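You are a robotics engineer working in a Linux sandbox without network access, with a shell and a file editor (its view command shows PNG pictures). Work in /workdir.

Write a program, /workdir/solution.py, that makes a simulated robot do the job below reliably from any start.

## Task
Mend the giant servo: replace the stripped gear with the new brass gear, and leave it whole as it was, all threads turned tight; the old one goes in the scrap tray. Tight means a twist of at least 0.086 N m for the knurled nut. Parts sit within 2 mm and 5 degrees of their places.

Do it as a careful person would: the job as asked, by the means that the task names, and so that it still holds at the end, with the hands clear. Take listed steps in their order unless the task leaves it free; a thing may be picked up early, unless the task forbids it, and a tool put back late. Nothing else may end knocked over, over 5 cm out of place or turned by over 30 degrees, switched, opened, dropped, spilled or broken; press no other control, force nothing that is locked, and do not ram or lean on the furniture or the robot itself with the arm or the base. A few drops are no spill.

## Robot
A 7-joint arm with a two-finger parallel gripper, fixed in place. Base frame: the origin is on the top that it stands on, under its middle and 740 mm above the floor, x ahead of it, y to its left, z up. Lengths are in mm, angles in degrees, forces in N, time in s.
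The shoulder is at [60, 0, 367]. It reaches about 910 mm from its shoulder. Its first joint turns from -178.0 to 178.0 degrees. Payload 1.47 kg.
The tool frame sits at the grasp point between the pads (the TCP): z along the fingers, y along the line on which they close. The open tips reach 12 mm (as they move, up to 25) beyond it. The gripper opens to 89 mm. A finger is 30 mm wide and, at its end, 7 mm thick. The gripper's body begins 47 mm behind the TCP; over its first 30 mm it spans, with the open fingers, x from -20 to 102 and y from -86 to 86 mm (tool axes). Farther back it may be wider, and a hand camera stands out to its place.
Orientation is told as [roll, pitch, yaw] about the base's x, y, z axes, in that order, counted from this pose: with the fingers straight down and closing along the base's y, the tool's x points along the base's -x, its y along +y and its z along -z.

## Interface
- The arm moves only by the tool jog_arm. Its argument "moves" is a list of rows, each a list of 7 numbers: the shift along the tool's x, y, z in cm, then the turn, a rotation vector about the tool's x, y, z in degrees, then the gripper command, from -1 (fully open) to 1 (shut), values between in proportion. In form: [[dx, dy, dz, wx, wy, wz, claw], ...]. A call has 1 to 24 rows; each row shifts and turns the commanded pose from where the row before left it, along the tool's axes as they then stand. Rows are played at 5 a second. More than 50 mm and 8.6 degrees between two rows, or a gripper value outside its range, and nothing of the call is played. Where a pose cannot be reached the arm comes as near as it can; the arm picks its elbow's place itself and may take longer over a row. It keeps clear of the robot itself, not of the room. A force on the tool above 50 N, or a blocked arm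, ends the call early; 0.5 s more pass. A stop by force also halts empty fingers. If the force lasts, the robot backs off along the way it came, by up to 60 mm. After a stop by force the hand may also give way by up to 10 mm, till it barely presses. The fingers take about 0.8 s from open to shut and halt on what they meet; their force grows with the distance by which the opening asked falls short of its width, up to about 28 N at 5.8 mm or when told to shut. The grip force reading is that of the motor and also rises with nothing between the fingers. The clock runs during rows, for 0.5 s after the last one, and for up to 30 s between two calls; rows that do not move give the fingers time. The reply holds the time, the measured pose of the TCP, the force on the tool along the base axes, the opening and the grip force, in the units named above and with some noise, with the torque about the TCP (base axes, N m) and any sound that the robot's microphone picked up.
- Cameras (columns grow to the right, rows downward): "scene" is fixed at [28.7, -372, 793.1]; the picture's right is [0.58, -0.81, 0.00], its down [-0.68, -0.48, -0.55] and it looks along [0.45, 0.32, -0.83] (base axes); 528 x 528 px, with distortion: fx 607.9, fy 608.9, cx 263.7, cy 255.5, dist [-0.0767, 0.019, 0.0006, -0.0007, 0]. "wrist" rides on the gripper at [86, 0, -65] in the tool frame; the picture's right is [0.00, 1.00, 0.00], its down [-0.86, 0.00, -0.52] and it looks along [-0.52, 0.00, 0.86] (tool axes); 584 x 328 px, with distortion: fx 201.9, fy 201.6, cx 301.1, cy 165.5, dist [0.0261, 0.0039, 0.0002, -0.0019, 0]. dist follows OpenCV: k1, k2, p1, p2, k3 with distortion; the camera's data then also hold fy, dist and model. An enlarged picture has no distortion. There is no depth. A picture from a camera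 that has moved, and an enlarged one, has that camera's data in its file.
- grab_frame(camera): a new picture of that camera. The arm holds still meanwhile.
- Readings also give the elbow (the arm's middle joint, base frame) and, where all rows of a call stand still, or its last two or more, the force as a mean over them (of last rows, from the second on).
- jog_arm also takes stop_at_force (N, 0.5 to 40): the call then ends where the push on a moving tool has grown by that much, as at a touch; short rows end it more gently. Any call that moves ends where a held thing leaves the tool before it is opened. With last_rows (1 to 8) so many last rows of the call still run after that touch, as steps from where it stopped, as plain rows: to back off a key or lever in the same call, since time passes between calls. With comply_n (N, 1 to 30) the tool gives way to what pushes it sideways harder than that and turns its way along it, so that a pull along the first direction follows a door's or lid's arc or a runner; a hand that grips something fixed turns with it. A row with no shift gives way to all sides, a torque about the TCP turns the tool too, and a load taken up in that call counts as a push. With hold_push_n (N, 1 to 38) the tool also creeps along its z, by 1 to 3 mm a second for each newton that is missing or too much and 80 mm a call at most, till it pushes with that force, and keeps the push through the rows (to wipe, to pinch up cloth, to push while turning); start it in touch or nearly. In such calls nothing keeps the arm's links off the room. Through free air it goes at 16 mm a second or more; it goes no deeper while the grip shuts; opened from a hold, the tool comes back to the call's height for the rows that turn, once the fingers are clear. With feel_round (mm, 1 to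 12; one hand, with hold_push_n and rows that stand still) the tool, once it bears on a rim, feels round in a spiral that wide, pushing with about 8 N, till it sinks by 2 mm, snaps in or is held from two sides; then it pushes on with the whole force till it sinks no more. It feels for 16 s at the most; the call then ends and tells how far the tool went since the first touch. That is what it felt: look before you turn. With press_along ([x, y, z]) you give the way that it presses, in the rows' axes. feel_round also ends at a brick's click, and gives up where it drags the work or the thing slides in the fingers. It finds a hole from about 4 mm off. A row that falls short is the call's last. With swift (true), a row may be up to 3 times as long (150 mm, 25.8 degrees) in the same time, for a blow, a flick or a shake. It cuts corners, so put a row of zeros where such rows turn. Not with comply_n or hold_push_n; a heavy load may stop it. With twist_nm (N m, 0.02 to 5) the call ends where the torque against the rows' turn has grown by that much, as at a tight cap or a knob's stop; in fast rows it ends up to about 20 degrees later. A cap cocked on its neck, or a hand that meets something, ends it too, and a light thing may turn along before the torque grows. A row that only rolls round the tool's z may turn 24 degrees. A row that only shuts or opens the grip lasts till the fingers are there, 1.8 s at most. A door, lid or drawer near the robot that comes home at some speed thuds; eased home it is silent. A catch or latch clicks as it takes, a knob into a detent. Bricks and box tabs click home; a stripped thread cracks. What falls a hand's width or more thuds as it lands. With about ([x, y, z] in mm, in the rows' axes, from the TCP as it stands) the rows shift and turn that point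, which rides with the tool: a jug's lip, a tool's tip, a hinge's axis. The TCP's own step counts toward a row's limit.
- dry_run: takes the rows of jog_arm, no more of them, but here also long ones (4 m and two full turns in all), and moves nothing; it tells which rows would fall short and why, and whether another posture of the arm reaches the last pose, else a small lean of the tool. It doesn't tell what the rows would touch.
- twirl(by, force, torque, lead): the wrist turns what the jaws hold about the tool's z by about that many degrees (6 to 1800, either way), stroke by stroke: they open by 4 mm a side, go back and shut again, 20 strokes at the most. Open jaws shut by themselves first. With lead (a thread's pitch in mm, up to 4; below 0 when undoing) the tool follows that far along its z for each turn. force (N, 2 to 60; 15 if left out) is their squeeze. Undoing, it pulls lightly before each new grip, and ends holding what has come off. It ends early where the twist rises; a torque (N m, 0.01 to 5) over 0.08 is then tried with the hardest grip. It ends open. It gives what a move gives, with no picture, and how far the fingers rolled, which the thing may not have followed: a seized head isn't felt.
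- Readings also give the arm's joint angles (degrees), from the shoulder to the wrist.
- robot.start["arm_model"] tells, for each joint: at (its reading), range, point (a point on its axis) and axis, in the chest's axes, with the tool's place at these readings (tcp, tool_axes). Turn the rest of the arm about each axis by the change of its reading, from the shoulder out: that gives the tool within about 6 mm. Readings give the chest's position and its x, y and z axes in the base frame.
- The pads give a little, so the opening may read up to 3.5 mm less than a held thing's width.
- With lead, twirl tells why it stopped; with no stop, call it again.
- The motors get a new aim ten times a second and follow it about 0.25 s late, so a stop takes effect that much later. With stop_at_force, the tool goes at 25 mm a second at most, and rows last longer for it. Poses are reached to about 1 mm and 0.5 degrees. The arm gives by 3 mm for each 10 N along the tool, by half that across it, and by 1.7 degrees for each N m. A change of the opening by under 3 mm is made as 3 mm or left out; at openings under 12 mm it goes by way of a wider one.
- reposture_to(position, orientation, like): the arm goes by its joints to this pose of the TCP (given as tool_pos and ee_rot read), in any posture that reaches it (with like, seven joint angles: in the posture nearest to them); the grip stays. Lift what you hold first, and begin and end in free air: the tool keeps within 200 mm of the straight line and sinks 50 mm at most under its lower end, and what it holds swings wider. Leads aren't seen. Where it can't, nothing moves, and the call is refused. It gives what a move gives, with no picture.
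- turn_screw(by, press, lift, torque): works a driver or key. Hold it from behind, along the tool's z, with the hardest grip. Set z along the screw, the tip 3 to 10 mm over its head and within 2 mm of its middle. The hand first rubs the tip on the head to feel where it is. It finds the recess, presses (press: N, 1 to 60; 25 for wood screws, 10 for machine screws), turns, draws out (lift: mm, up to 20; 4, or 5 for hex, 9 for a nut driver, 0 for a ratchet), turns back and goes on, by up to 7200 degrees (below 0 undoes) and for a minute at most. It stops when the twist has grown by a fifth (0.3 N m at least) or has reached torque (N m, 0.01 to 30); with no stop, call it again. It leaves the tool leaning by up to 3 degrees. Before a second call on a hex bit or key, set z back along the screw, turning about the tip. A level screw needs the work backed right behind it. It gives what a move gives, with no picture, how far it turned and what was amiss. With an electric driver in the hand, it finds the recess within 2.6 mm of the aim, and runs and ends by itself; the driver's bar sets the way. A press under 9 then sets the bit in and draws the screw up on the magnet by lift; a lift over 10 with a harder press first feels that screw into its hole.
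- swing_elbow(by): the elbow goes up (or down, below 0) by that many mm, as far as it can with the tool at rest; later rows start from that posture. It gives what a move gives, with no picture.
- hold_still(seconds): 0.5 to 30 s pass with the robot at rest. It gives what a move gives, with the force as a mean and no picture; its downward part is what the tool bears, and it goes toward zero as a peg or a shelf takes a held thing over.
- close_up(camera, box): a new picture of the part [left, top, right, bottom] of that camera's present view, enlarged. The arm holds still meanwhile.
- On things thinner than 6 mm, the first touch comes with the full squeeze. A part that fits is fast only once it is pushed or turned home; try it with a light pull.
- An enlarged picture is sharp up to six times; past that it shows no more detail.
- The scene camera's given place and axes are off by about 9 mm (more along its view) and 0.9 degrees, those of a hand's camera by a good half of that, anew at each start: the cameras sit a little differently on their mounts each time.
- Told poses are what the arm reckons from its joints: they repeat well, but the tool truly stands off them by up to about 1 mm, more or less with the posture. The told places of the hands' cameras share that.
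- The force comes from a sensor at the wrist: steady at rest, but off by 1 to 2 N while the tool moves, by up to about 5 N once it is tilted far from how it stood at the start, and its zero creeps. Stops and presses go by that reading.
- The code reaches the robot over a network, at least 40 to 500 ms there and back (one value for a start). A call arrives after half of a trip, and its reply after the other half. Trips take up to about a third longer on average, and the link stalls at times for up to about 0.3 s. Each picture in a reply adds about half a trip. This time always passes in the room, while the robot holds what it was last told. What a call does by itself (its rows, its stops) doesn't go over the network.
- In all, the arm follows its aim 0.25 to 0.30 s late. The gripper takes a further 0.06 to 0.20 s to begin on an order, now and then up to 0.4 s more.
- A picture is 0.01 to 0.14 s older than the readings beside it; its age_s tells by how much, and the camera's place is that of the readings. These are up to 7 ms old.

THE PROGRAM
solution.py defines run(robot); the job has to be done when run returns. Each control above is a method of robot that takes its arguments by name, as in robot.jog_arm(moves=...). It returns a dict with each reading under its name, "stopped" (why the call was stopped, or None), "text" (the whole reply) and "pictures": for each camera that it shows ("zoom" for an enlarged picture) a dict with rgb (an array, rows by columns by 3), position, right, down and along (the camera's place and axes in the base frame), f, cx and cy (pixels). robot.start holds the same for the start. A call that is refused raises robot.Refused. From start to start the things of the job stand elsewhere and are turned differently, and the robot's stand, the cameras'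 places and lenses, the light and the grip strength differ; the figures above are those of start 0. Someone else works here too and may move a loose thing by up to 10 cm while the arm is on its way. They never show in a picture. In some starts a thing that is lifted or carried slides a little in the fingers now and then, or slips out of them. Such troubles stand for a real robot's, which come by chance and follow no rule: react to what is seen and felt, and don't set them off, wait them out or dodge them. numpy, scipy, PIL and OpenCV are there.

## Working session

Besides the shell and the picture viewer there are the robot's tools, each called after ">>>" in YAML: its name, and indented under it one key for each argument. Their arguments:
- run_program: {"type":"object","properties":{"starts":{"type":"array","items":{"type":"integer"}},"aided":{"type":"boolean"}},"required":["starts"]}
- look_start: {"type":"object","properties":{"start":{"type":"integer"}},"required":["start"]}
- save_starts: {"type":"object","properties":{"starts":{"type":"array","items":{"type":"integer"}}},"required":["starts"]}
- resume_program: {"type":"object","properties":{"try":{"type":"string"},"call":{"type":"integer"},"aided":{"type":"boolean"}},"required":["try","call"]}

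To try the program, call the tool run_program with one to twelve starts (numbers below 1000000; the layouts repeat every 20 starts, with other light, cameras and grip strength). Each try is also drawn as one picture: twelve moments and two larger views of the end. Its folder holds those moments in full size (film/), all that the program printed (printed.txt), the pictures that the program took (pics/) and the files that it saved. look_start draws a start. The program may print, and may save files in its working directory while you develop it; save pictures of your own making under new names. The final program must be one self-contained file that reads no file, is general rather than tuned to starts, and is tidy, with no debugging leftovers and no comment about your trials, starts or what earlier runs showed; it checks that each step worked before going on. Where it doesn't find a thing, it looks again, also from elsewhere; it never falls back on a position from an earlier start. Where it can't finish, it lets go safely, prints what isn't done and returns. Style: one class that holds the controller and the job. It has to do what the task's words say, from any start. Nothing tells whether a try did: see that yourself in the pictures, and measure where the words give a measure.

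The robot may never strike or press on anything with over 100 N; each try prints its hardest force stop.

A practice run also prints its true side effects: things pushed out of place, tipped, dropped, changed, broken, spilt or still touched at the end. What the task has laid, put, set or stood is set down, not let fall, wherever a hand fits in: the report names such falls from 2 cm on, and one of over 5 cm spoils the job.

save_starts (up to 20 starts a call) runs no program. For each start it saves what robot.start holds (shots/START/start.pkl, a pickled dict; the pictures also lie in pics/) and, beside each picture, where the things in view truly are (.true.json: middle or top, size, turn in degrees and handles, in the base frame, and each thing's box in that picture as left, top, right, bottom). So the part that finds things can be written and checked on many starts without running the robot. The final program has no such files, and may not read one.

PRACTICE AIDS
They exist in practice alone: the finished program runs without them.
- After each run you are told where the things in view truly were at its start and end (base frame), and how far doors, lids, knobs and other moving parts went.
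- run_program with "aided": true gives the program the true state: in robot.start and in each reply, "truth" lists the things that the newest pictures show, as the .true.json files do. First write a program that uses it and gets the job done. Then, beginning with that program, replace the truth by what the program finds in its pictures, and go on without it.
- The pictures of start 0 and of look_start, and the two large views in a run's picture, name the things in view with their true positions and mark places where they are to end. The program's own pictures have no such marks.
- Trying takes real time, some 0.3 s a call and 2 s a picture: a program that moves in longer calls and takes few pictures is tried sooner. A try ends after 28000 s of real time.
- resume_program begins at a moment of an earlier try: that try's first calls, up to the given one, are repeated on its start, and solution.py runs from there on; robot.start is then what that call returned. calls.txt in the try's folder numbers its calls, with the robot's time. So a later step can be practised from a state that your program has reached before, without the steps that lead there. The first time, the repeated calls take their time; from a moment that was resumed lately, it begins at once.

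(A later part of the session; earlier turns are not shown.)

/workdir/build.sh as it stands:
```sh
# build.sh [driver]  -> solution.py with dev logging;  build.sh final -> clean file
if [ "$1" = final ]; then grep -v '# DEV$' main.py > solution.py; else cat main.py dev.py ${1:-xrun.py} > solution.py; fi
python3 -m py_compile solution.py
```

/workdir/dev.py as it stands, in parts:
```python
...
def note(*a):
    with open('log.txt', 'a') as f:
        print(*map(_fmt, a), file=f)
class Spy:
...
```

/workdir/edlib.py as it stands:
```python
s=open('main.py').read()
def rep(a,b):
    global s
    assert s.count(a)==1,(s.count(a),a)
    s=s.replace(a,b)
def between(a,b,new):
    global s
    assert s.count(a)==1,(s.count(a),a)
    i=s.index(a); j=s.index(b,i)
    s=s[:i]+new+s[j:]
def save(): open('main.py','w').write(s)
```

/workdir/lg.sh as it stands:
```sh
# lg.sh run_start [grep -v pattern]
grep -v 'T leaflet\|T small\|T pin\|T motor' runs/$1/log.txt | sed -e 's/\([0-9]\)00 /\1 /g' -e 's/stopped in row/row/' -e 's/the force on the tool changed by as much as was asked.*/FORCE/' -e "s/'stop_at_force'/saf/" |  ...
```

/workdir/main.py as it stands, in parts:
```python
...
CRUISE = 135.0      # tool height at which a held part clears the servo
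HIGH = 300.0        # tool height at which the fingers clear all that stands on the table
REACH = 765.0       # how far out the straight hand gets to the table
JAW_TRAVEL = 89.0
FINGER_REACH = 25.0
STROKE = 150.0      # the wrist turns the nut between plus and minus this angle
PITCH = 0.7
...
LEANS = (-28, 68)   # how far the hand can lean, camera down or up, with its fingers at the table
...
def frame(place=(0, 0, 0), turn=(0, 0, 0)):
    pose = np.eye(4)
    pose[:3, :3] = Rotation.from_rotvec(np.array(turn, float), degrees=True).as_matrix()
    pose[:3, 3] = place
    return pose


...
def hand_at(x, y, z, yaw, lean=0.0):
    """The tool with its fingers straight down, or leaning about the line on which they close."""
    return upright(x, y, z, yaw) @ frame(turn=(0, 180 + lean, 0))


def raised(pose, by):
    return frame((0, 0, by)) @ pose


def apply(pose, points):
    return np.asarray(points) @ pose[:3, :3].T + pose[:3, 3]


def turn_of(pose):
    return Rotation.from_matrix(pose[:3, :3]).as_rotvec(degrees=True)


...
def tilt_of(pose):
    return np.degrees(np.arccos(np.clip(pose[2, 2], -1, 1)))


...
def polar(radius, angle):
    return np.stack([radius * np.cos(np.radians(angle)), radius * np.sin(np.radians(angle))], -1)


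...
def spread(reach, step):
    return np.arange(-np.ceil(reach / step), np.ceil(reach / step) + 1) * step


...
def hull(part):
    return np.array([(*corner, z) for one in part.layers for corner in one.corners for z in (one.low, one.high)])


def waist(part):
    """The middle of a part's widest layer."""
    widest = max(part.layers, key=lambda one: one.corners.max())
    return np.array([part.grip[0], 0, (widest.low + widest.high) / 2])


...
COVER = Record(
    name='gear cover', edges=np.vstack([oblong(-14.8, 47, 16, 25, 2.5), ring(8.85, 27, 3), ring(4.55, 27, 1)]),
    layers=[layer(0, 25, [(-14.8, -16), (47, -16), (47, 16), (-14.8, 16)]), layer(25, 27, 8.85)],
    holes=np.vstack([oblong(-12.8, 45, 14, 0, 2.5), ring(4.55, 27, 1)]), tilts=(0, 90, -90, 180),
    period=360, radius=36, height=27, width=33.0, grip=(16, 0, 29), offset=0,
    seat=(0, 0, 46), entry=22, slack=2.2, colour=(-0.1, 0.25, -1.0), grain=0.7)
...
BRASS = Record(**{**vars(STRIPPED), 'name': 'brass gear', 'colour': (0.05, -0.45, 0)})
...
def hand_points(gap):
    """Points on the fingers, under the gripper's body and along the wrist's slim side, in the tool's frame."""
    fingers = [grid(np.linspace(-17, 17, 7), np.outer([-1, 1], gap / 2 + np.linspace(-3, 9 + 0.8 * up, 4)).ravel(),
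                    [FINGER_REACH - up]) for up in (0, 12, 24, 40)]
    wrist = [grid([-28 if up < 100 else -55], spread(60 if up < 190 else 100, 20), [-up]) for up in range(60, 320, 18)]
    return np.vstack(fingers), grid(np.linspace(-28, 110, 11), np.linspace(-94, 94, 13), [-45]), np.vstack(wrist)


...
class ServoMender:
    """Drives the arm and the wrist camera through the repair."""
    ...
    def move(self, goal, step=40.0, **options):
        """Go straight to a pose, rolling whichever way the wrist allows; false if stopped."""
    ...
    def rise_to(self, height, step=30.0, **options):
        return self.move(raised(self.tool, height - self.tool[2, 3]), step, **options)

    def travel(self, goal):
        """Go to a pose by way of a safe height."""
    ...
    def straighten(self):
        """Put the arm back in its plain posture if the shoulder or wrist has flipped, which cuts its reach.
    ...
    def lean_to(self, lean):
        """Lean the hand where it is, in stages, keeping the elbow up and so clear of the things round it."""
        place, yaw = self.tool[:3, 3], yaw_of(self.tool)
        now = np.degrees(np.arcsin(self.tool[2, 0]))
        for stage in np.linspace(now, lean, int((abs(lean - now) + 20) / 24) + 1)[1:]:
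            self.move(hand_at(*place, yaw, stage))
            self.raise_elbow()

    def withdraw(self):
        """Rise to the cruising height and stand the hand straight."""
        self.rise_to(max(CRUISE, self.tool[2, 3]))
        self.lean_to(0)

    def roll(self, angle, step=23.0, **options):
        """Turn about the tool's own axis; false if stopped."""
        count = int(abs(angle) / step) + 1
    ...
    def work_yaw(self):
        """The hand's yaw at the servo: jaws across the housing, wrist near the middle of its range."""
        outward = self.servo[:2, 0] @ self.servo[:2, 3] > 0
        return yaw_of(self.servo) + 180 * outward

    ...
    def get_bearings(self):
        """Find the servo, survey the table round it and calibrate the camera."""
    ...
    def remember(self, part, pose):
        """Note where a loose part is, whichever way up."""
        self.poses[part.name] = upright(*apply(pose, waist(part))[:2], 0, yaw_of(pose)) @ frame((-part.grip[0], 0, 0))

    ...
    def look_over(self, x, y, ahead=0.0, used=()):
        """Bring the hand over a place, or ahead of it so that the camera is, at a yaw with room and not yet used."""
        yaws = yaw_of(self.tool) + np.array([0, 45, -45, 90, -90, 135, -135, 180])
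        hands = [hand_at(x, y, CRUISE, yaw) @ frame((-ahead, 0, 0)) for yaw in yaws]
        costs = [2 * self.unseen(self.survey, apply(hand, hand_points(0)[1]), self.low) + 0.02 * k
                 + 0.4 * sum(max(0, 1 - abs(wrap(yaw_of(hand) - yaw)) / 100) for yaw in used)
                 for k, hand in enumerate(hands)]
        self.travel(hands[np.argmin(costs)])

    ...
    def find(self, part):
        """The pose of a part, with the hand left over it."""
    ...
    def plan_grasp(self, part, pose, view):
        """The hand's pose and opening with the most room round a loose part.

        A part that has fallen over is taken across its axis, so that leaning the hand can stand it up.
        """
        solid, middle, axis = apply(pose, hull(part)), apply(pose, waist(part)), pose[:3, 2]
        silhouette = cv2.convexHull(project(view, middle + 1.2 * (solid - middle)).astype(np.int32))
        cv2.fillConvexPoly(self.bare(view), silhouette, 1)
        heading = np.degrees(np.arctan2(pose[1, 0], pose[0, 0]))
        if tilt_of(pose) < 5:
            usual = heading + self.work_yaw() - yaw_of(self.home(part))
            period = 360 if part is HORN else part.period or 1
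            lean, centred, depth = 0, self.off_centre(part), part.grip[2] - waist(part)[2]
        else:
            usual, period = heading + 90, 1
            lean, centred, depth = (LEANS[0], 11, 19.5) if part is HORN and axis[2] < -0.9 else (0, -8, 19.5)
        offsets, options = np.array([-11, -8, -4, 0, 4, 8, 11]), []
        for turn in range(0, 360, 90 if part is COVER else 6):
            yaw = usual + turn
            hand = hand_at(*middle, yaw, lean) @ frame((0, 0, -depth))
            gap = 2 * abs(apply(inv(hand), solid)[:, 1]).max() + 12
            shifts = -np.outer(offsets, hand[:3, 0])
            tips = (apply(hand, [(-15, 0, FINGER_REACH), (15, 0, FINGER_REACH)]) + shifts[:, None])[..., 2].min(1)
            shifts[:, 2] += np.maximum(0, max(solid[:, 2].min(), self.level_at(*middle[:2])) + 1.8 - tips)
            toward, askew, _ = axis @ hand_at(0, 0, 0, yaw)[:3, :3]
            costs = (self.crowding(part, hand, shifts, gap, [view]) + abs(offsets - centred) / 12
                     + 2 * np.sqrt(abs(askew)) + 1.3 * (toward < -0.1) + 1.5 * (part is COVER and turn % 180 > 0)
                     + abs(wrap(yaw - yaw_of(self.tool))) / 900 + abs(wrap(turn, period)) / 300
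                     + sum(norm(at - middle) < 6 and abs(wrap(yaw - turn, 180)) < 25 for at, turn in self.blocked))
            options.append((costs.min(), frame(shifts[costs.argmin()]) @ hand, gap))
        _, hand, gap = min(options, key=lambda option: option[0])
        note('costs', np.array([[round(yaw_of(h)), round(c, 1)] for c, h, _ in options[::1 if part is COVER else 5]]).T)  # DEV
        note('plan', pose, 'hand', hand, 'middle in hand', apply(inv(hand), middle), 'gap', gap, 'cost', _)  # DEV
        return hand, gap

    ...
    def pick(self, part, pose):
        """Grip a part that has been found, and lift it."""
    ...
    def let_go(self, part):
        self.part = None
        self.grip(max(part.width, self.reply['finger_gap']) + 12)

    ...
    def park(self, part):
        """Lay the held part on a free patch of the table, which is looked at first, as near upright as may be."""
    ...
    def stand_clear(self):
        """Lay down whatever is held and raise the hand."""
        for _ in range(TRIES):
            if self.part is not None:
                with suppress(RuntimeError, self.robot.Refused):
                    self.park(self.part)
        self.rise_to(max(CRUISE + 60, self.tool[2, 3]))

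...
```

```bash
cd /workdir && sed -e 's/would fall short: //' -e "s/the arm would meet the robot's body/BODY/" -e 's/another posture of the arm reaches the last pose/OTHER/' -e 's/no clear posture reaches the last pose from here/NONE/' runs/041_start104/log.txt | cut -c1-150 | head -80; grep -v "fall short" runs/041_start104/log.txt | grep "^   " | sed 's/^ *[-0-9]* //' | sort | uniq -c
```

```text
161 -134 0
    -180 row 1, 2 (row 1: BODY; short by 40.0 mm and 0.0 degrees; NONE; it does with the tool turned by [-11.0, 11.0, 0.0] degrees about the base axes
    -150 row 1, 2 (row 1: BODY; short by 38.0 mm and 11.0 degrees; NONE)
    -120 row 1, 2 (row 1: BODY; short by 35.0 mm and 19.0 degrees; NONE)
    -90 row 1, 2 (row 1: BODY; short by 41.0 mm and 35.0 degrees; NONE; it does with the tool turned by [21.0, 21.0, 0.0] degrees about the base axes)
    -60 row 1, 2 (row 1: BODY; short by 37.0 mm and 41.0 degrees; NONE; it does with the tool turned by [13.0, 8.0, 0.0] degrees about the base axes)
    -30 row 1, 2 (row 1: BODY; short by 82.0 mm and 114.0 degrees; NONE; it does with the tool turned by [7.0, 13.0, 0.0] degrees about the base axes)
    0 row 1, 2 (row 1: BODY; short by 40.0 mm and 68.0 degrees; NONE; it does with the tool turned by [0.0, 15.0, 0.0] degrees about the base axes)
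    30 row 1, 2 (row 1: BODY; short by 41.0 mm and 57.0 degrees; NONE)
    60 row 1, 2 (row 1: BODY; short by 34.0 mm and 38.0 degrees; NONE)
    90 row 1, 2 (row 1: BODY; short by 40.0 mm and 34.0 degrees; NONE; it does with the tool turned by [21.0, 21.0, 0.0] degrees about the base axes)
    120 row 1, 2 (row 1: BODY; short by 41.0 mm and 23.0 degrees; NONE; it does with the tool turned by [4.0, 14.0, 0.0] degrees about the base axes)
    150 row 1, 2 (row 1: BODY; short by 40.0 mm and 12.0 degrees; NONE; it does with the tool turned by [-4.0, 14.0, 0.0] degrees about the base axes)
161 -134 -28
    -180 every row is in reach
    -150 row 2 (row 2: BODY; short by 141.0 mm and 0.0 degrees; OTHER)
    -120 row 1, 2 (row 1: BODY; short by 30.0 mm and 18.0 degrees; NONE; it does with the tool turned by [-9.0, 27.0, -10.0] degrees about the base ax
    -90 row 1, 2 (row 1: BODY; short by 48.0 mm and 41.0 degrees; NONE)
    -60 row 1, 2 (row 1: BODY; short by 59.0 mm and 66.0 degrees; NONE)
    -30 row 1, 2 (row 1: BODY; short by 69.0 mm and 94.0 degrees; NONE)
    0 row 1, 2 (row 1: joint 1, 2 at its end (1 is at the shoulder); short by 57.0 mm and 90.0 degrees; NONE)
    30 row 1, 2 (row 1: joint 1, 2 at its end (1 is at the shoulder); short by 40.0 mm and 53.0 degrees; NONE)
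    60 row 1, 2 (row 1: joint 1, 2 at its end (1 is at the shoulder); short by 16.0 mm and 16.0 degrees; NONE; it does with the tool turned by [28.0, 
    90 row 2 (row 2: BODY; short by 84.0 mm and 0.0 degrees; OTHER)
    120 every row is in reach
    150 every row is in reach
161 -134 25
    -180 row 1, 2 (row 1: BODY; short by 86.0 mm and 20.0 degrees; NONE)
    -150 row 1, 2 (row 1: BODY; short by 57.0 mm and 20.0 degrees; NONE)
    -120 row 1, 2 (row 1: joint 1, 2 at its end (1 is at the shoulder); short by 38.0 mm and 21.0 degrees; NONE; it does with the tool turned by [28.0
    -90 row 2 (row 2: BODY; short by 84.0 mm and 0.0 degrees; OTHER)
    -60 row 1 (row 1: BODY; short by 75.0 mm and 86.0 degrees; OTHER)
    -30 row 1 (row 1: BODY; short by 82.0 mm and 117.0 degrees; OTHER)
    0 row 1 (row 1: BODY; short by 85.0 mm and 146.0 degrees; OTHER)
    30 row 2 (row 2: BODY; short by 140.0 mm and 0.0 degrees; OTHER)
    60 row 1, 2 (row 1: BODY; short by 59.0 mm and 68.0 degrees; NONE)
    90 row 1, 2 (row 1: BODY; short by 71.0 mm and 62.0 degrees; NONE)
    120 row 1, 2 (row 1: BODY; short by 76.0 mm and 45.0 degrees; NONE)
    150 row 1, 2 (row 1: BODY; short by 96.0 mm and 34.0 degrees; NONE)
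161 -134 45
    -180 row 1, 2 (row 1: BODY; short by 98.0 mm and 39.0 degrees; NONE)
    -150 row 1, 2 (row 1: joint 1, 2 at its end (1 is at the shoulder); short by 73.0 mm and 35.0 degrees; NONE; it does with the tool turned by [24.0
    -120 row 1, 2 (row 1: joint 1, 2 at its end (1 is at the shoulder); short by 62.0 mm and 41.0 degrees; OTHER)
    -90 row 2 (row 2: BODY; short by 79.0 mm and 0.0 degrees; OTHER)
    -60 row 1 (row 1: BODY; short by 77.0 mm and 91.0 degrees; OTHER)
    -30 row 1 (row 1: BODY; short by 81.0 mm and 118.0 degrees; OTHER)
    0 row 1 (row 1: BODY; short by 83.0 mm and 145.0 degrees; OTHER)
    30 row 2 (row 2: BODY; short by 87.0 mm and 0.0 degrees; OTHER)
    60 row 1, 2 (row 1: BODY; short by 63.0 mm and 73.0 degrees; NONE; it does with the tool turned by [-26.0, 15.0, 0.0] degrees about the base axes)
    90 row 1, 2 (row 1: BODY; short by 81.0 mm and 74.0 degrees; NONE)
    120 row 1, 2 (row 1: BODY; short by 85.0 mm and 57.0 degrees; NONE)
    150 row 1, 2 (row 1: BODY; short by 100.0 mm and 48.0 degrees; NONE)
190 -60 0
    -180 row 1, 2 (row 1: BODY; short by 56.0 mm and 0.0 degrees; OTHER)
    -150 row 1, 2 (row 1: BODY; short by 56.0 mm and 14.0 degrees; OTHER)
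    -120 row 1, 2 (row 1: BODY; short by 55.0 mm and 27.0 degrees; NONE; it does with the tool turned by [15.0, 26.0, 0.0] degrees about the base axes
    -90 row 1, 2 (row 1: BODY; short by 54.0 mm and 40.0 degrees; NONE; it does with the tool turned by [0.0, 30.0, 0.0] degrees about the base axes)
    -60 row 1, 2 (row 1: BODY; short by 54.0 mm and 53.0 degrees; NONE; it does with the tool turned by [-15.0, 26.0, 0.0] degrees about the base axes
    -30 row 1, 2 (row 1: BODY; short by 54.0 mm and 66.0 degrees; NONE; it does with the tool turned by [15.0, 26.0, 0.0] degrees about the base axes)
    0 row 1, 2 (row 1: BODY; short by 52.0 mm and 77.0 degrees; NONE; it does with the tool turned by [11.0, 11.0, 0.0] degrees about the base axes)
    30 row 1, 2 (row 1: BODY; short by 52.0 mm and 63.0 degrees; NONE; it does with the tool turned by [-14.0, 4.0, 0.0] degrees about the base axes)
    60 row 1, 2 (row 1: BODY; short by 52.0 mm and 51.0 degrees; NONE; it does with the tool turned by [-8.0, 29.0, 0.0] degrees about the base axes)
    90 row 1, 2 (row 1: BODY; short by 52.0 mm and 38.0 degrees; NONE; it does with the tool turned by [0.0, 30.0, 0.0] degrees about the base axes)
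    120 row 1, 2 (row 1: BODY; short by 56.0 mm and 27.0 degrees; NONE; it does with the tool turned by [-15.0, 26.0, 0.0] degrees about the base axes
    150 row 1, 2 (row 1: BODY; short by 56.0 mm and 14.0 degrees; OTHER)
190 -60 -28
    -180 every row is in reach
    -150 every row is in reach
    -120 row 2 (row 2: BODY; short by 173.0 mm and 0.0 degrees; NONE; it does with the tool turned by [7.0, 11.0, -7.0] degrees about the base axes)
    -90 row 1, 2 (row 1: BODY; short by 47.0 mm and 34.0 degrees; NONE; it does with the tool turned by [0.0, 26.0, -14.0] degrees about the base axes
    -60 row 1, 2 (row 1: BODY; short by 63.0 mm and 60.0 degrees; NONE)
    -30 row 1, 2 (row 1: BODY; short by 72.0 mm and 86.0 degrees; NONE)
    0 row 1, 2 (row 1: BODY; short by 69.0 mm and 99.0 degrees; NONE)
    30 row 1, 2 (row 1: BODY; short by 54.0 mm and 68.0 degrees; NONE)
    60 row 1, 2 (row 1: BODY; short by 36.0 mm and 37.0 degrees; NONE)
    90 row 1, 2 (row 1: BODY; short by 10.0 mm and 8.0 degrees; NONE; it does with the tool turned by [0.0, 27.0, 14.0] degrees about the base axes)
    120 row 2 (row 2: BODY; short by 36.0 mm and 0.0 degrees; NONE; it does with the tool turned by [-14.0, 3.0, 5.0] degrees about the base axes)
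    150 every row is in reach
190 -60 25
    -180 row 1, 2 (row 1: BODY; short by 93.0 mm and 19.0 degrees; NONE; it does with the tool turned by [0.0, 30.0, 0.0] degrees about the base axes)
     23 every row is in reach
```

```bash
cd /workdir && cat > r1.py <<'E'

def probe(m, goal):
    above = raised(goal, CRUISE - goal[2, 3])
    turned = frame(m.tool[:3, 3] - goal[:3, 3]) @ goal
    rows = []
    for a, b in ((m.tool, turned), (turned, above), (above, goal)):
        c = inv(a) @ b
        rows.append([float(v) for v in (*(c[:3, 3] / 10), *turn_of(c), -0.0)])
    return 'would fall short' not in m.robot.dry_run(moves=rows)

def run(robot):
    m = ServoMender(robot)
    for bearing in (0, -30, -55):
        m.move(hand_at(*(polar(230, bearing) + (60, 0)), HIGH, bearing + 180))
        m.move(hand_at(*(polar(230, bearing) + (60, 0)), CRUISE, bearing + 180))
        note('at', m.tool, m.reply['joint angles'])
        for d in (200, 185, 170, 155, 140, 125, 110):
            x, y = polar(d, bearing) + (60, 0)
            note(bearing, d, round(x), round(y), *[(lean, ''.join('.#'[probe(m, hand_at(x, y, 8, bearing + 180 + dy, lean) @ frame((0, 0, -20)))] for dy in ((-90, -30, 0, 30, 90) if lean == 0 else (-30, 0, 30)))) for lean in (0, -10, -18, -28)])
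E
bash build.sh r1.py
```

```text
(no output)
```

>>> run_program:
  starts: [104]
  aided: true

```text
start 104: the program ran to its end; ended at 87 s after 300 calls; force stops 0; side effects: none; picture: runs/042_start104/film.png
truly, at the start (base frame, mm): brass gear middle [234.0, -74.0, 8.0], turned 33.0 degrees; round servo horn middle [414.0, -2.0, 78.0], turned 0.0 degrees; gear cover middle [430.0, -2.0, 60.0], turned 0.0 degrees; knurled nut middle [414.0, -2.0, 87.0], turned 0.0 degrees; scrap tray top [430.0, 198.0, 4.0], turned 0.0 degrees; small battery light middle [730.0, 18.0, 50.0], turned 98.0 degrees; scrap tray middle [430.0, 198.0, 13.0], turned 0.0 degrees; pin board middle [220.0, 8.0, 9.0], turned 0.0 degrees
truly, at the end (base frame, mm): brass gear middle [234.0, -74.0, 8.0], turned 33.0 degrees; round servo horn middle [414.0, -2.0, 78.0], turned 0.0 degrees; gear cover middle [430.0, -2.0, 60.0], turned 0.0 degrees; knurled nut middle [414.0, -2.0, 87.0], turned 0.0 degrees; scrap tray top [430.0, 198.0, 4.0], turned 0.0 degrees; pin board middle [220.0, 8.0, 9.0], turned 0.0 degrees
```

```bash
cd /workdir && cat runs/042_start104/log.txt
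```

```text
at [288.80 1.10 144.20 | -179.8 t179.8] [-153.3, 29.1, 142.7, 175.4, -32.5, 33.1, 21.0]
0 200 260 0 (0, '.....') (-10, '###') (-18, '###') (-28, '###')
0 185 245 0 (0, '.....') (-10, '###') (-18, '###') (-28, '###')
0 170 230 0 (0, '.....') (-10, '.##') (-18, '###') (-28, '###')
0 155 215 0 (0, '.....') (-10, '...') (-18, '.##') (-28, '###')
0 140 200 0 (0, '.....') (-10, '...') (-18, '.##') (-28, '###')
0 125 185 0 (0, '.....') (-10, '...') (-18, '...') (-28, '###')
0 110 170 0 (0, '.....') (-10, '...') (-18, '...') (-28, '.#.')
at [258.80 -115.30 168.10 | 149.9 t179.8] [-143.3, 101.4, 102.6, 167.8, -79.9, 103.8, 54.5]
-30 200 233 -100 (0, '.....') (-10, '###') (-18, '###') (-28, '###')
-30 185 220 -92 (0, '.....') (-10, '...') (-18, '###') (-28, '###')
-30 170 207 -85 (0, '.....') (-10, '...') (-18, '###') (-28, '###')
-30 155 194 -77 (0, '.....') (-10, '...') (-18, '.#.') (-28, '###')
-30 140 181 -70 (0, '.....') (-10, '...') (-18, '...') (-28, '.##')
-30 125 168 -62 (0, '.....') (-10, '...') (-18, '...') (-28, '..#')
-30 110 155 -55 (0, '.....') (-10, '...') (-18, '...') (-28, '..#')
at [191.50 -188.60 166.70 | 125.1 t179.7] [-167.7, 102.8, 102.2, 167.7, -80.8, 105.4, 54.8]
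-55 200 175 -164 (0, '.....') (-10, '###') (-18, '###') (-28, '###')
-55 185 166 -152 (0, '.....') (-10, '...') (-18, '###') (-28, '###')
-55 170 158 -139 (0, '.....') (-10, '...') (-18, '.##') (-28, '###')
-55 155 149 -127 (0, '.....') (-10, '...') (-18, '.#.') (-28, '.##')
-55 140 140 -115 (0, '.....') (-10, '...') (-18, '...') (-28, '.##')
-55 125 132 -102 (0, '.....') (-10, '...') (-18, '...') (-28, '...')
-55 110 123 -90 (0, '.....') (-10, '...') (-18, '...') (-28, '...')
```

```bash
cd /workdir && bash lg.sh 040_start104 170 | grep -n -B12 -A22 "=== pick brass" | grep -v "close_up\|grab_frame" | cut -c1-200; grep -c FLIPPED runs/0[34]*_start*/log.txt | grep -v ":0" | head -20
```

```text
289-    #166 283.4 jog 6  [427.9, 192.9, 135.0] [0.2, -0.3, 44.9] F [0.1, 0.1, 0.3] Tz -0.010 gap 32.8 0.0 J7 167.9 E 643.9   
291-stood [427.74, 191.16, 4.93] 4 2
293-green 1.000
294-    #169 290.6 jog 22  [234.9, -72.0, 135.5] [0.0, -0.2, -135.1] F [0.3, 0.1, 0.2] Tz -0.020 gap 32.8 0.1 J7 -27.3 E 544.8   
296-examine brass gear [234.37 -73.89 0.00 | 12.1 t0.0] 0.676 lie [237.22 -70.93 8.00 | -0.0 t0.0] 0.554
297-colour 1.190
298-    #171 293.7 jog 1  [233.7, -74.1, 135.4] [-0.1, 0.2, -135.3] F [0.2, 0.4, 0.3] Tz -0.010 gap 32.8 0.0 J7 -28.3 E 543.0   
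300-stood [235.04, -73.15, 1.81] 0 2
301:=== pick brass gear
303-stands pin board [220.54 8.45 0.00 | 180.0 t0.0]
304-costs [[-180.0, -150.0, -120.0, -90.0, -60.0, -30.0, 0.0, 30.0, 60.0, 90.0, 120.0, 150.0], [0.6, 0.3, 0.1, 0.6, 0.7, 1.0, 1.5, 1.7, 1.6, 1.5, 1.1, 0.9]]
305-plan [235.04 -73.15 0.00 | 12.1 t0.0] hand [231.80 -80.46 28.50 | -113.9 t180.0] middle in hand [8.0, 0.0, 21.62] gap 32.089 cost 0.095
306-    #174 296.2 jog 3  [230.6, -81.7, 135.2] [0.0, 0.0, -113.7] F [0.2, 0.0, 0.3] Tz -0.010 gap 32.8 0.1 J7 -50.5 E 528.9   
307-    #175 300.4 jog 17 {saf: 6} [231.5, -80.2, 52.9] [-0.1, 0.0, -113.8] F [0.1, 0.1, 0.4] Tz -0.010 gap 32.8 0.1 J7 -30.4 E 555.0   
309-near [234.78 -73.83 0.00 | 11.8 t0.0] 0.785
310-    #177 302.4 jog 4 {saf: 4} [230.8, -81.2, 34.7] [-0.1, 0.0, -113.8] F [0.3, 0.2, 0.3] Tz -0.010 gap 32.8 0.0 J7 -27.0 E 537.2   
311-    #178 303.8 jog 3 {saf: 4} [231.6, -81.6, 28.7] [0.4, -0.1, -114.3] F [0.1, 0.0, 0.2] Tz 0.0 gap 32.8 0.0 J7 -25.1 E 529.9   
312-    #179 305.1 jog 1  [231.6, -81.6, 28.8] [0.4, -0.1, -114.3] F [0.09, 0.05, 0.21] Tz -0.010 gap 20.4 28.3 J7 -25.1 E 530.1   
313-        T brass gear [235.0, -74.0, 8.0] 31.0 1
314-    #180 306.4 jog 2  [231.1, -81.7, 40.2] [0.4, -0.1, -114.3] F [0.2, 0.4, 0.3] Tz -0.020 gap 20.4 27.9 J7 -27.1 E 544.1   
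315-        T brass gear [234.0, -74.0, 20.0] 31.0 1
316-    #181 308.0 jog 4  [231.2, -81.4, 134.8] [0.4, -0.1, -114.3] F [0.2, -0.1, -0.1] Tz -0.010 gap 20.4 27.6 J7 -51.0 E 543.0   
317-        T brass gear [235.0, -74.0, 114.0] 31.0 1
319-in hand brass gear was [7.86, -0.05, 28.78] now [7.8, 0.13, 28.78] yaw -0.887 0.837 full [7.32, -0.19, 29.14] [1.17, -0.31, 0.67] 0.845
320-    #183 310.8 jog 8  [424.2, -1.4, 136.8] [0.5, -0.6, -179.0] F [0.0, 0.1, 0.0] Tz -0.010 gap 20.4 27.9 J7 22.1 E 645.0   
321-        T brass gear [432.0, -1.0, 116.0] -34.0 1
323-resight [-0.07, -0.2] 0.762
runs/031_start65/log.txt:1
runs/035_start22/log.txt:1
runs/035_start26/log.txt:3
runs/035_start28/log.txt:8
runs/035_start35/log.txt:1
runs/038_start22/log.txt:1
runs/038_start26/log.txt:1
runs/040_start104/log.txt:2
runs/040_start105/log.txt:1
runs/040_start107/log.txt:2
```

```bash
cd /workdir && python3 - <<'E'
from edlib import *
rep("""REACH = 765.0       # how far out the straight hand gets to the table
""", """REACH = 765.0       # how far out the straight hand gets to the table
ROOM = 185.0        # and how close it gets to the shoulder's axis
SHOULDER = (60.0, 0.0)
""")
rep("""def apply(pose, points):
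""", """def roomy(pose):
    \"\"\"A pose moved away from the robot's own body, if the straight hand has no room there.\"\"\"
    outward = pose[:2, 3] - SHOULDER
    return frame((*outward * max(0, (ROOM + 25) / norm(outward) - 1), 0)) @ pose


def apply(pose, points):
""")
rep("""        self.rise_to(max(CRUISE, self.tool[2, 3]))
        self.lean_to(0)
""", """        self.rise_to(max(CRUISE, self.tool[2, 3]))
        if norm(self.tool[:2, 3] - SHOULDER) < ROOM:
            self.move(roomy(self.tool))
        self.lean_to(0)
""")
rep("""        hands = [hand_at(x, y, CRUISE, yaw) @ frame((-ahead, 0, 0)) for yaw in yaws]
""", """        hands = [roomy(hand_at(x, y, CRUISE, yaw) @ frame((-ahead, 0, 0))) for yaw in yaws]
""")
rep("""        A part that has fallen over is taken across its axis, so that leaning the hand can stand it up.
""", """        A part that has fallen over is taken across its axis, so that leaning the hand can stand it up.
        One close to the robot is taken with the hand leaning away from it.
""")
rep("""        offsets, options = np.array([-11, -8, -4, 0, 4, 8, 11]), []
        for turn in range(0, 360, 90 if part is COVER else 6):
""", """        turns, (x, y) = np.arange(0, 360, 90 if part is COVER else 6), SHOULDER - middle[:2]
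        if np.hypot(x, y) < ROOM:
            lean, centred, depth = max(LEANS[0], (np.hypot(x, y) - ROOM) / 3 - 16), 8, 19.5
            turns = np.degrees(np.arctan2(y, x)) - usual + spread(24, 6)
        offsets, options = np.array([-11, -8, -4, 0, 4, 8, 11]), []
        for turn in turns:
""")
rep("1.5 * (part is COVER and turn % 180 > 0)", "1.5 * (part is COVER) * abs(np.sin(np.radians(turn)))")
save()
E
cat > n1.py <<'E'

TRUE = {'horn': 'round servo horn'}
def truth_of(m, part):
    return m.robot.truth.get(TRUE.get(part.name, part.name), {}).get('k')

def carry(m, part, d, bearing):
    """leaned pick in free space, then set down near the base"""
    global ROOM
    x, y = polar(d, bearing) + SHOULDER
    pose = m.find(part)
    mid = apply(pose, waist(part))
    if d >= 200:
        m.pick(part, pose); lean = 0
    else:
        import builtins
        old = (ROOM, SHOULDER)
        globals()['SHOULDER'] = tuple(mid[:2] + polar(100, m.work_yaw()))
        try: m.pick(part, pose)
        finally: globals()['SHOULDER'] = old[1]
        lean = -28
    m.travel(hand_at(*(polar(260, bearing) + SHOULDER), CRUISE, bearing + 180))
    m.lean_to(lean)
    m.move(hand_at(x, y, CRUISE, bearing + 180, lean))
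    lowest = apply(m.tool, np.vstack([apply(m.held, hull(part)), hand_points(0)[0]]))[:, 2].min()
    m.rise_to(m.tool[2, 3] - lowest + 12, 8, stop_at_force=4)
    m.rise_to(m.tool[2, 3] - 20, 1.6, stop_at_force=2.5)
    m.remember(part, m.tool @ m.held); m.let_go(part); m.withdraw()
    m.travel(hand_at(*m.servo[:2, 3], CRUISE, m.work_yaw())); m.straighten()

def run(robot):
    m = ServoMender(Spy(robot)); rng = np.random.default_rng(int(abs(m.tool[:3, 3]).sum() * 1000) + int(m.camera.light.sum()))
    m.get_bearings()
    part = BRASS
    for k in range(5):
        if m.reply['time'] > 1100: break
        d, bearing = rng.uniform(135, 200), rng.uniform(-45, -18)
        try:
            for _ in range(3):
                pose = m.find(part)
                if tilt_of(pose) < 5 and norm(pose[:2, 3] - SHOULDER) > 300: break
                m.pick(part, pose); m.park(part)
            carry(m, part, d, bearing)
        except RuntimeError as e:
            note('CARRY FAILED', e)
            if m.part: m.park(part)
            continue
        note('PLACED', d, bearing, truth_of(m, part))
        for j in range(4):
            try:
                pose = m.find(part)
                note('FOUND', apply(pose, (0, 0, 8)), tilt_of(pose), truth_of(m, part))
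                m.pick(part, pose)
                note('PICKED', truth_of(m, part), 'held tilt', tilt_of(m.held))
                m.park(part)
                note('RESULT', j, truth_of(m, part))
                break
            except RuntimeError as e:
                note('SETBACK', e)
    m.stand_clear()
E
bash build.sh n1.py
```

```text
(no output)
```

>>> run_program:
  starts: [4,24,44,64]
  aided: true

```text
start 4: the program ran to its end; ended at 972 s after 610 calls; force stops 0; side effects: none; picture: runs/043_start4/film.png
truly, at the start (base frame, mm): brass gear middle [234.0, -74.0, 8.0], turned 33.0 degrees; round servo horn middle [414.0, -2.0, 78.0], turned 0.0 degrees; gear cover middle [430.0, -2.0, 60.0], turned 0.0 degrees; knurled nut middle [414.0, -2.0, 87.0], turned 0.0 degrees; scrap tray top [430.0, 198.0, 4.0], turned 0.0 degrees; small battery light middle [730.0, 18.0, 50.0], turned 98.0 degrees; pin board middle [220.0, 8.0, 9.0], turned 0.0 degrees; scrap tray middle [430.0, 198.0, 13.0], turned 0.0 degrees
truly, at the end (base frame, mm): brass gear middle [323.0, 133.0, 8.0], turned -130.0 degrees; round servo horn middle [414.0, -2.0, 78.0], turned 0.0 degrees; gear cover middle [430.0, -2.0, 60.0], turned 0.0 degrees; knurled nut middle [414.0, -2.0, 87.0], turned 0.0 degrees; scrap tray top [430.0, 198.0, 4.0], turned 0.0 degrees; scrap tray middle [430.0, 198.0, 13.0], turned 0.0 degrees; pin board middle [220.0, 8.0, 9.0], turned 0.0 degrees; leaflet middle [431.0, 370.0, 133.0], turned 1.0 degrees

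start 24: the program ran to its end; ended at 919 s after 524 calls; force stops 0; side effects: none; picture: runs/043_start24/film.png
truly, at the start (base frame, mm): brass gear middle [234.0, -74.0, 8.0], turned 33.0 degrees; round servo horn middle [414.0, -2.0, 78.0], turned 0.0 degrees; gear cover middle [430.0, -2.0, 60.0], turned 0.0 degrees; knurled nut middle [414.0, -2.0, 87.0], turned 0.0 degrees; scrap tray top [430.0, 198.0, 4.0], turned 0.0 degrees; pin board middle [220.0, 8.0, 9.0], turned 0.0 degrees
truly, at the end (base frame, mm): brass gear middle [324.0, 117.0, 8.0], turned 48.0 degrees; round servo horn middle [414.0, -2.0, 78.0], turned 0.0 degrees; gear cover middle [430.0, -2.0, 60.0], turned 0.0 degrees; knurled nut middle [414.0, -2.0, 87.0], turned 0.0 degrees; scrap tray top [430.0, 198.0, 4.0], turned 0.0 degrees; scrap tray middle [430.0, 198.0, 13.0], turned 0.0 degrees; pin board middle [220.0, 8.0, 9.0], turned 0.0 degrees; leaflet middle [431.0, 370.0, 133.0], turned 1.0 degrees; small battery light middle [730.0, 18.0, 50.0], turned 98.0 degrees

start 44: the program ran to its end; ended at 1231 s after 684 calls; force stops 0; side effects: none; picture: runs/043_start44/film.png
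truly, at the start (base frame, mm): brass gear middle [234.0, -74.0, 8.0], turned 33.0 degrees; round servo horn middle [414.0, -2.0, 78.0], turned 0.0 degrees; gear cover middle [430.0, -2.0, 60.0], turned 0.0 degrees; knurled nut middle [414.0, -2.0, 87.0], turned 0.0 degrees; scrap tray top [430.0, 198.0, 4.0], turned 0.0 degrees; pin board middle [220.0, 8.0, 9.0], turned 0.0 degrees
truly, at the end (base frame, mm): brass gear middle [321.0, 117.0, 8.0], turned 100.0 degrees; round servo horn middle [414.0, -2.0, 78.0], turned 0.0 degrees; gear cover middle [430.0, -2.0, 60.0], turned 0.0 degrees; knurled nut middle [414.0, -2.0, 87.0], turned 0.0 degrees; scrap tray top [430.0, 198.0, 4.0], turned 0.0 degrees; scrap tray middle [430.0, 198.0, 13.0], turned 0.0 degrees; pin board middle [220.0, 8.0, 9.0], turned 0.0 degrees; leaflet middle [431.0, 370.0, 133.0], turned 1.0 degrees; small battery light middle [730.0, 18.0, 50.0], turned 98.0 degrees

start 64: the program ran to its end; ended at 927 s after 524 calls; force stops 0; side effects: none; picture: runs/043_start64/film.png
truly, at the start (base frame, mm): brass gear middle [234.0, -74.0, 8.0], turned 33.0 degrees; round servo horn middle [414.0, -2.0, 78.0], turned 0.0 degrees; gear cover middle [430.0, -2.0, 60.0], turned 0.0 degrees; knurled nut middle [414.0, -2.0, 87.0], turned 0.0 degrees; scrap tray top [430.0, 198.0, 4.0], turned 0.0 degrees; pin board middle [220.0, 8.0, 9.0], turned 0.0 degrees
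truly, at the end (base frame, mm): brass gear middle [527.0, 117.0, 8.0], turned -178.0 degrees; round servo horn middle [414.0, -2.0, 78.0], turned 0.0 degrees; gear cover middle [430.0, -2.0, 60.0], turned 0.0 degrees; knurled nut middle [414.0, -2.0, 87.0], turned 0.0 degrees; scrap tray top [430.0, 198.0, 4.0], turned 0.0 degrees; scrap tray middle [430.0, 198.0, 13.0], turned 0.0 degrees; small battery light middle [730.0, 18.0, 50.0], turned 98.0 degrees; leaflet middle [431.0, 370.0, 133.0], turned 1.0 degrees; pin board middle [220.0, 8.0, 9.0], turned 0.0 degrees
```

```bash
cd /workdir && for d in runs/043_*; do echo $d; grep "^CARRY\|^PLACED\|^FOUND\|^PICKED\|^RESULT\|^SETBACK\|^FLIPPED" $d/log.txt | cut -c1-150; done
```

```text
runs/043_start24
CARRY FAILED the brass gear slipped out of the fingers
CARRY FAILED the brass gear could not be gripped
PLACED 161.509 -35.839 ([189.0, -92.0, 8.0], -154.0, 0)
FOUND [189.62, -93.57, 8.0] 0.000 ([189.0, -92.0, 8.0], -154.0, 0)
PICKED ([241.0, -123.0, 115.0], -152.0, 27) held tilt 155.895
SETBACK the brass gear slipped out of the fingers
FOUND [187.55, -52.42, 10.24] 133.000 ([187.0, -51.0, 8.0], 56.0, 133)
PICKED ([264.0, -76.0, 112.0], 42.0, 154) held tilt 24.248
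SETBACK the brass gear slipped out of the fingers
FOUND [455.33, -92.2, 9.59] 32.000 ([455.0, -91.0, 9.0], -117.0, 33)
PICKED ([454.0, -91.0, 115.0], -118.0, 34) held tilt 147.963
RESULT 2 ([542.0, 120.0, 8.0], 3.0, 0)
FLIPPED [96.5, -13.6, -101.3, 151.7, -29.1, 28.7, 20.8]
PLACED 187.947 -44.441 ([194.0, -131.0, 8.0], -23.0, 0)
FOUND [193.94, -132.24, 8.0] 0.000 ([194.0, -131.0, 8.0], -23.0, 0)
SETBACK the brass gear could not be gripped
FOUND [194.39, -132.11, 8.0] 0.000 ([194.0, -131.0, 8.0], -23.0, 0)
SETBACK the brass gear could not be gripped
FOUND [194.32, -132.3, 8.0] 0.000 ([194.0, -131.0, 8.0], -23.0, 0)
PICKED ([212.0, -150.0, 115.0], -22.0, 0) held tilt 179.684
RESULT 2 ([331.0, 117.0, 8.0], -41.0, 0)
PLACED 185.007 -40.385 ([199.0, -118.0, 8.0], 32.0, 0)
FOUND [199.11, -120.04, 8.0] 0.000 ([199.0, -118.0, 8.0], 32.0, 0)
PICKED ([228.0, -139.0, 116.0], 33.0, 16) held tilt 163.495
RESULT 0 ([324.0, 117.0, 8.0], 48.0, 0)
runs/043_start4
FLIPPED [125.7, -3.6, -127.2, 152.7, -7.1, 25.5, 5.1]
PLACED 177.016 -43.340 ([192.0, -123.0, 8.0], -166.0, 0)
FOUND [190.89, -124.07, 8.0] 0.000 ([192.0, -123.0, 8.0], -166.0, 0)
PICKED ([223.0, -147.0, 115.0], -164.0, 17) held tilt 162.600
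RESULT 0 ([322.0, 119.0, 8.0], -146.0, 0)
FLIPPED [127.5, -2.9, -128.7, 152.7, -5.4, 25.9, 3.4]
PLACED 184.163 -24.926 ([230.0, -78.0, 8.0], -110.0, 0)
FOUND [228.76, -79.01, 8.0] 0.000 ([230.0, -78.0, 8.0], -110.0, 0)
PICKED ([230.0, -78.0, 114.0], -111.0, 1) held tilt 179.639
RESULT 0 ([328.0, 117.0, 8.0], -172.0, 0)
FLIPPED [119.3, -3.5, -120.7, 152.8, -7.2, 25.7, 5.2]
PLACED 190.665 -35.143 ([218.0, -108.0, 8.0], -158.0, 0)
FOUND [216.29, -109.38, 8.0] 0.000 ([218.0, -108.0, 8.0], -158.0, 0)
PICKED ([218.0, -110.0, 115.0], -159.0, 0) held tilt 179.800
RESULT 0 ([329.0, 119.0, 8.0], 152.0, 0)
FLIPPED [125.2, -3.1, -126.3, 152.9, -6.9, 25.3, 4.9]
PLACED 141.811 -27.463 ([190.0, -66.0, 8.0], 141.0, 0)
FOUND [189.21, -67.4, 8.0] 0.000 ([190.0, -66.0, 8.0], 141.0, 0)
PICKED ([258.0, -100.0, 117.0], 138.0, 28) held tilt 151.799
RESULT 0 ([527.0, 119.0, 8.0], 145.0, 0)
PLACED 156.884 -28.188 ([197.0, -74.0, 8.0], 135.0, 0)
FOUND [196.08, -75.47, 8.0] 0.000 ([197.0, -74.0, 8.0], 135.0, 0)
PICKED ([253.0, -104.0, 116.0], 132.0, 26) held tilt 154.100
RESULT 0 ([323.0, 133.0, 8.0], -130.0, 0)
runs/043_start44
FLIPPED [127.3, -2.3, -128.0, 153.3, -4.0, 25.0, 2.0]
PLACED 175.712 -40.382 ([193.0, -113.0, 8.0], -151.0, 0)
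FOUND [192.78, -114.29, 8.0] 0.000 ([193.0, -113.0, 8.0], -151.0, 0)
PICKED ([230.0, -140.0, 115.0], -150.0, 19) held tilt 160.700
RESULT 0 ([323.0, 117.0, 8.0], -134.0, 0)
FLIPPED [125.8, -3.3, -127.2, 152.5, -6.2, 25.9, 4.0]
PLACED 135.367 -25.629 ([181.0, -58.0, 8.0], -71.0, 0)
FOUND [181.5, -59.41, 8.0] 0.000 ([181.0, -58.0, 8.0], -71.0, 0)
FLIPPED [24.7, -83.4, -80.3, 180.9, -87.1, 85.0, -74.4]
PICKED ([261.0, -92.0, 115.0], -73.0, 28) held tilt 152.100
RESULT 0 ([323.0, 117.0, 8.0], -62.0, 0)
FLIPPED [96.0, -12.4, -100.4, 152.0, -26.8, 28.4, 19.0]
PLACED 186.231 -21.558 ([232.0, -67.0, 8.0], -1.0, 0)
FOUND [231.73, -67.94, 8.0] 0.000 ([232.0, -67.0, 8.0], -1.0, 0)
PICKED ([265.0, -76.0, 115.0], -1.0, 16) held tilt 164.199
RESULT 0 ([324.0, 117.0, 8.0], -2.0, 0)
PLACED 164.530 -38.045 ([188.0, -101.0, 8.0], 35.0, 0)
FOUND [188.18, -102.16, 8.0] 0.000 ([188.0, -101.0, 8.0], 35.0, 0)
PICKED ([235.0, -133.0, 114.0], 37.0, 23) held tilt 157.000
RESULT 0 ([321.0, 119.0, 8.0], 50.0, 0)
PLACED 145.952 -41.769 ([168.0, -97.0, 8.0], 80.0, 0)
FOUND [168.58, -98.79, 8.0] 0.000 ([168.0, -97.0, 8.0], 80.0, 0)
PICKED ([227.0, -143.0, 115.0], 80.0, 28) held tilt 151.999
RESULT 0 ([321.0, 117.0, 8.0], 100.0, 0)
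runs/043_start64
CARRY FAILED the brass gear slipped out of the fingers
PLACED 151.191 -19.391 ([202.0, -50.0, 8.0], -55.0, 0)
FOUND [202.15, -49.4, 8.0] 0.000 ([202.0, -50.0, 8.0], -55.0, 0)
PICKED ([270.0, -70.0, 115.0], -58.0, 27) held tilt 152.497
SETBACK the brass gear slipped out of the fingers
FOUND [661.7, 164.05, 8.0] 0.000 ([662.0, 165.0, 8.0], 163.0, 0)
PICKED ([661.0, 164.0, 114.0], 163.0, 0) held tilt 179.700
RESULT 1 ([536.0, 116.0, 8.0], -47.0, 0)
CARRY FAILED the brass gear slipped out of the fingers
PLACED 167.076 -39.691 ([187.0, -106.0, 8.0], 141.0, 0)
FOUND [187.08, -104.78, 8.0] 0.000 ([187.0, -106.0, 8.0], 141.0, 0)
PICKED ([231.0, -138.0, 115.0], 139.0, 23) held tilt 157.100
RESULT 0 ([322.0, 120.0, 8.0], 155.0, 0)
FLIPPED [175.1, 10.9, -147.2, 165.4, 14.6, 24.7, 14.7]
PLACED 144.502 -40.853 ([171.0, -96.0, 8.0], 166.0, 0)
FOUND [170.31, -94.81, 8.0] 0.000 ([171.0, -96.0, 8.0], 166.0, 0)
PICKED ([230.0, -140.0, 114.0], 166.0, 28) held tilt 152.300
RESULT 0 ([527.0, 117.0, 8.0], -178.0, 0)
```

```bash
cd /workdir && bash lg.sh 043_start24 200 | grep -A22 "^PLACED 187" | grep -v "close_up\|grab_frame" | cut -c1-220;  bash lg.sh 043_start24 200 | grep -B9 "^SETBACK the brass gear could not" | grep -v "close_up\|grab_frame" | cut -c1-220
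```

```text
PLACED 187.947 -44.441 ([194.0, -131.0, 8.0], -23.0, 0)
    #340 597.7 jog 8  [209.4, -145.0, 134.8] [-0.2, 0.0, -180.0] F [-0.5, 0.7, -0.4] Tz 0.010 gap 33.3 0.0 J7 -29.6 E 645.1   
examine brass gear [197.20 -132.72 7.00 | 55.0 t0.0] 0.839 lie [197.68 -132.72 8.00 | -0.0 t0.0] 0.555
colour 1.192
    #342 602.7 jog 11  [211.5, -146.2, 134.8] [-0.3, -0.3, -89.9] F [-0.4, 0.5, -0.2] Tz 0.020 gap 33.3 0.2 J7 -107.7 E 634.9   
stood [193.94, -132.24, 1.1] 0 2
FOUND [193.94, -132.24, 8.0] 0.0 ([194.0, -131.0, 8.0], -23.0, 0)
=== pick brass gear
stands
costs [[-125.0, -95.0, -65.0, -35.0, -5.0, 25.0, 55.0, 85.0, 115.0, 145.0, 175.0, -155.0], [2.0, 2.1, 2.3, 3.0, 3.4, 3.8, 3.7, 3.6, 3.3, 2.8, 2.5, 2.2]]
plan [193.94 -132.24 0.00 | 55.0 t0.0] hand [189.34 -138.79 28.50 | -125.0 t180.0] middle in hand [8.0, -0.0, 21.62] gap 32.2 cost 1.970
    #345 605.7 jog 5  [188.8, -137.9, 134.8] [0.1, 0.0, -125.0] F [-0.3, 0.5, -0.1] Tz 0.0 gap 33.3 0.0 J7 -61.7 E 540.1   
    #346 609.6 jog 17 {saf: 6} [188.5, -137.6, 64.3] [0.0, 0.0, -125.1] F [-0.7, 0.3, -0.2] Tz 0.010 gap 33.3 0.0 J7 -43.3 E 578.3   SHORT
near [193.52 -132.51 0.00 | 55.0 t0.0] 0.782
    #348 610.7 jog 6 {saf: 4} [188.4, -137.5, 64.3] [0.0, 0.0, -125.1] F [-0.6, 0.4, -0.2] Tz 0.020 gap 33.3 0.0 J7 -43.3 E 577.9   SHORT
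    #349 611.5 jog 12 {saf: 4} [188.5, -137.5, 64.3] [0.0, 0.0, -125.1] F [-0.7, 0.3, -0.2] Tz 0.020 gap 33.3 0.1 J7 -43.3 E 577.9   SHORT
    #350 612.8 jog 1  [188.4, -137.2, 64.3] [0.0, 0.2, -125.0] F [-0.5, 0.57, -0.18] Tz 0.010 gap 0.0 20.5 J7 -43.7 E 577.9   
    #351 614.1 jog 1  [188.4, -137.2, 64.3] [0.0, 0.2, -125.0] F [-0.49, 0.62, -0.23] Tz 0.020 gap 31.9 0.1 J7 -43.6 E 577.9   
    #352 615.4 jog 3  [189.5, -137.3, 135.0] [0.1, 0.1, -125.0] F [-0.5, 0.4, -0.2] Tz 0.0 gap 31.9 0.1 J7 -62.6 E 548.9   
    #345 605.7 jog 5  [188.8, -137.9, 134.8] [0.1, 0.0, -125.0] F [-0.3, 0.5, -0.1] Tz 0.0 gap 33.3 0.0 J7 -61.7 E 540.1   
    #346 609.6 jog 17 {saf: 6} [188.5, -137.6, 64.3] [0.0, 0.0, -125.1] F [-0.7, 0.3, -0.2] Tz 0.010 gap 33.3 0.0 J7 -43.3 E 578.3   SHORT
near [193.52 -132.51 0.00 | 55.0 t0.0] 0.782
    #348 610.7 jog 6 {saf: 4} [188.4, -137.5, 64.3] [0.0, 0.0, -125.1] F [-0.6, 0.4, -0.2] Tz 0.020 gap 33.3 0.0 J7 -43.3 E 577.9   SHORT
    #349 611.5 jog 12 {saf: 4} [188.5, -137.5, 64.3] [0.0, 0.0, -125.1] F [-0.7, 0.3, -0.2] Tz 0.020 gap 33.3 0.1 J7 -43.3 E 577.9   SHORT
    #350 612.8 jog 1  [188.4, -137.2, 64.3] [0.0, 0.2, -125.0] F [-0.5, 0.57, -0.18] Tz 0.010 gap 0.0 20.5 J7 -43.7 E 577.9   
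    #351 614.1 jog 1  [188.4, -137.2, 64.3] [0.0, 0.2, -125.0] F [-0.49, 0.62, -0.23] Tz 0.020 gap 31.9 0.1 J7 -43.6 E 577.9   
    #352 615.4 jog 3  [189.5, -137.3, 135.0] [0.1, 0.1, -125.0] F [-0.5, 0.4, -0.2] Tz 0.0 gap 31.9 0.1 J7 -62.6 E 548.9   
SETBACK the brass gear could not be gripped
--
    #359 626.3 jog 9  [193.5, -138.5, 134.7] [0.2, 0.0, -95.1] F [-0.5, 0.5, -0.3] Tz 0.010 gap 31.9 0.0 J7 -90.9 E 550.0   
    #360 630.2 jog 17 {saf: 6} [193.5, -139.0, 65.9] [0.1, 0.0, -95.1] F [-0.5, 0.6, -0.1] Tz 0.010 gap 31.9 0.0 J7 -72.5 E 588.0   SHORT
near [193.84 -132.94 0.00 | 55.1 t0.0] 0.723
    #362 631.3 jog 7 {saf: 4} [193.5, -138.8, 65.9] [0.1, 0.0, -95.1] F [-0.5, 0.4, -0.1] Tz 0.010 gap 31.9 0.0 J7 -72.5 E 588.0   SHORT
    #363 634.6 jog 13 {saf: 4} [193.5, -138.8, 65.9] [0.1, 0.0, -95.1] F [-0.5, 0.6, -0.1] Tz 0.020 gap 31.9 0.1 J7 -72.5 E 588.0   
    #364 635.8 jog 1  [193.5, -138.8, 65.9] [0.1, 0.0, -95.1] F [-0.52, 0.55, -0.11] Tz 0.020 gap 0.0 22.9 J7 -72.5 E 588.0   
    #365 637.3 jog 1  [193.5, -138.8, 65.8] [0.1, 0.0, -95.1] F [-0.52, 0.58, -0.14] Tz 0.020 gap 31.9 0.1 J7 -72.5 E 588.0   
    #366 638.6 jog 3  [193.3, -138.3, 134.6] [-0.1, -0.1, -95.1] F [-0.8, 0.2, -0.2] Tz 0.010 gap 31.9 0.1 J7 -91.7 E 560.0   
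SETBACK the brass gear could not be gripped
```

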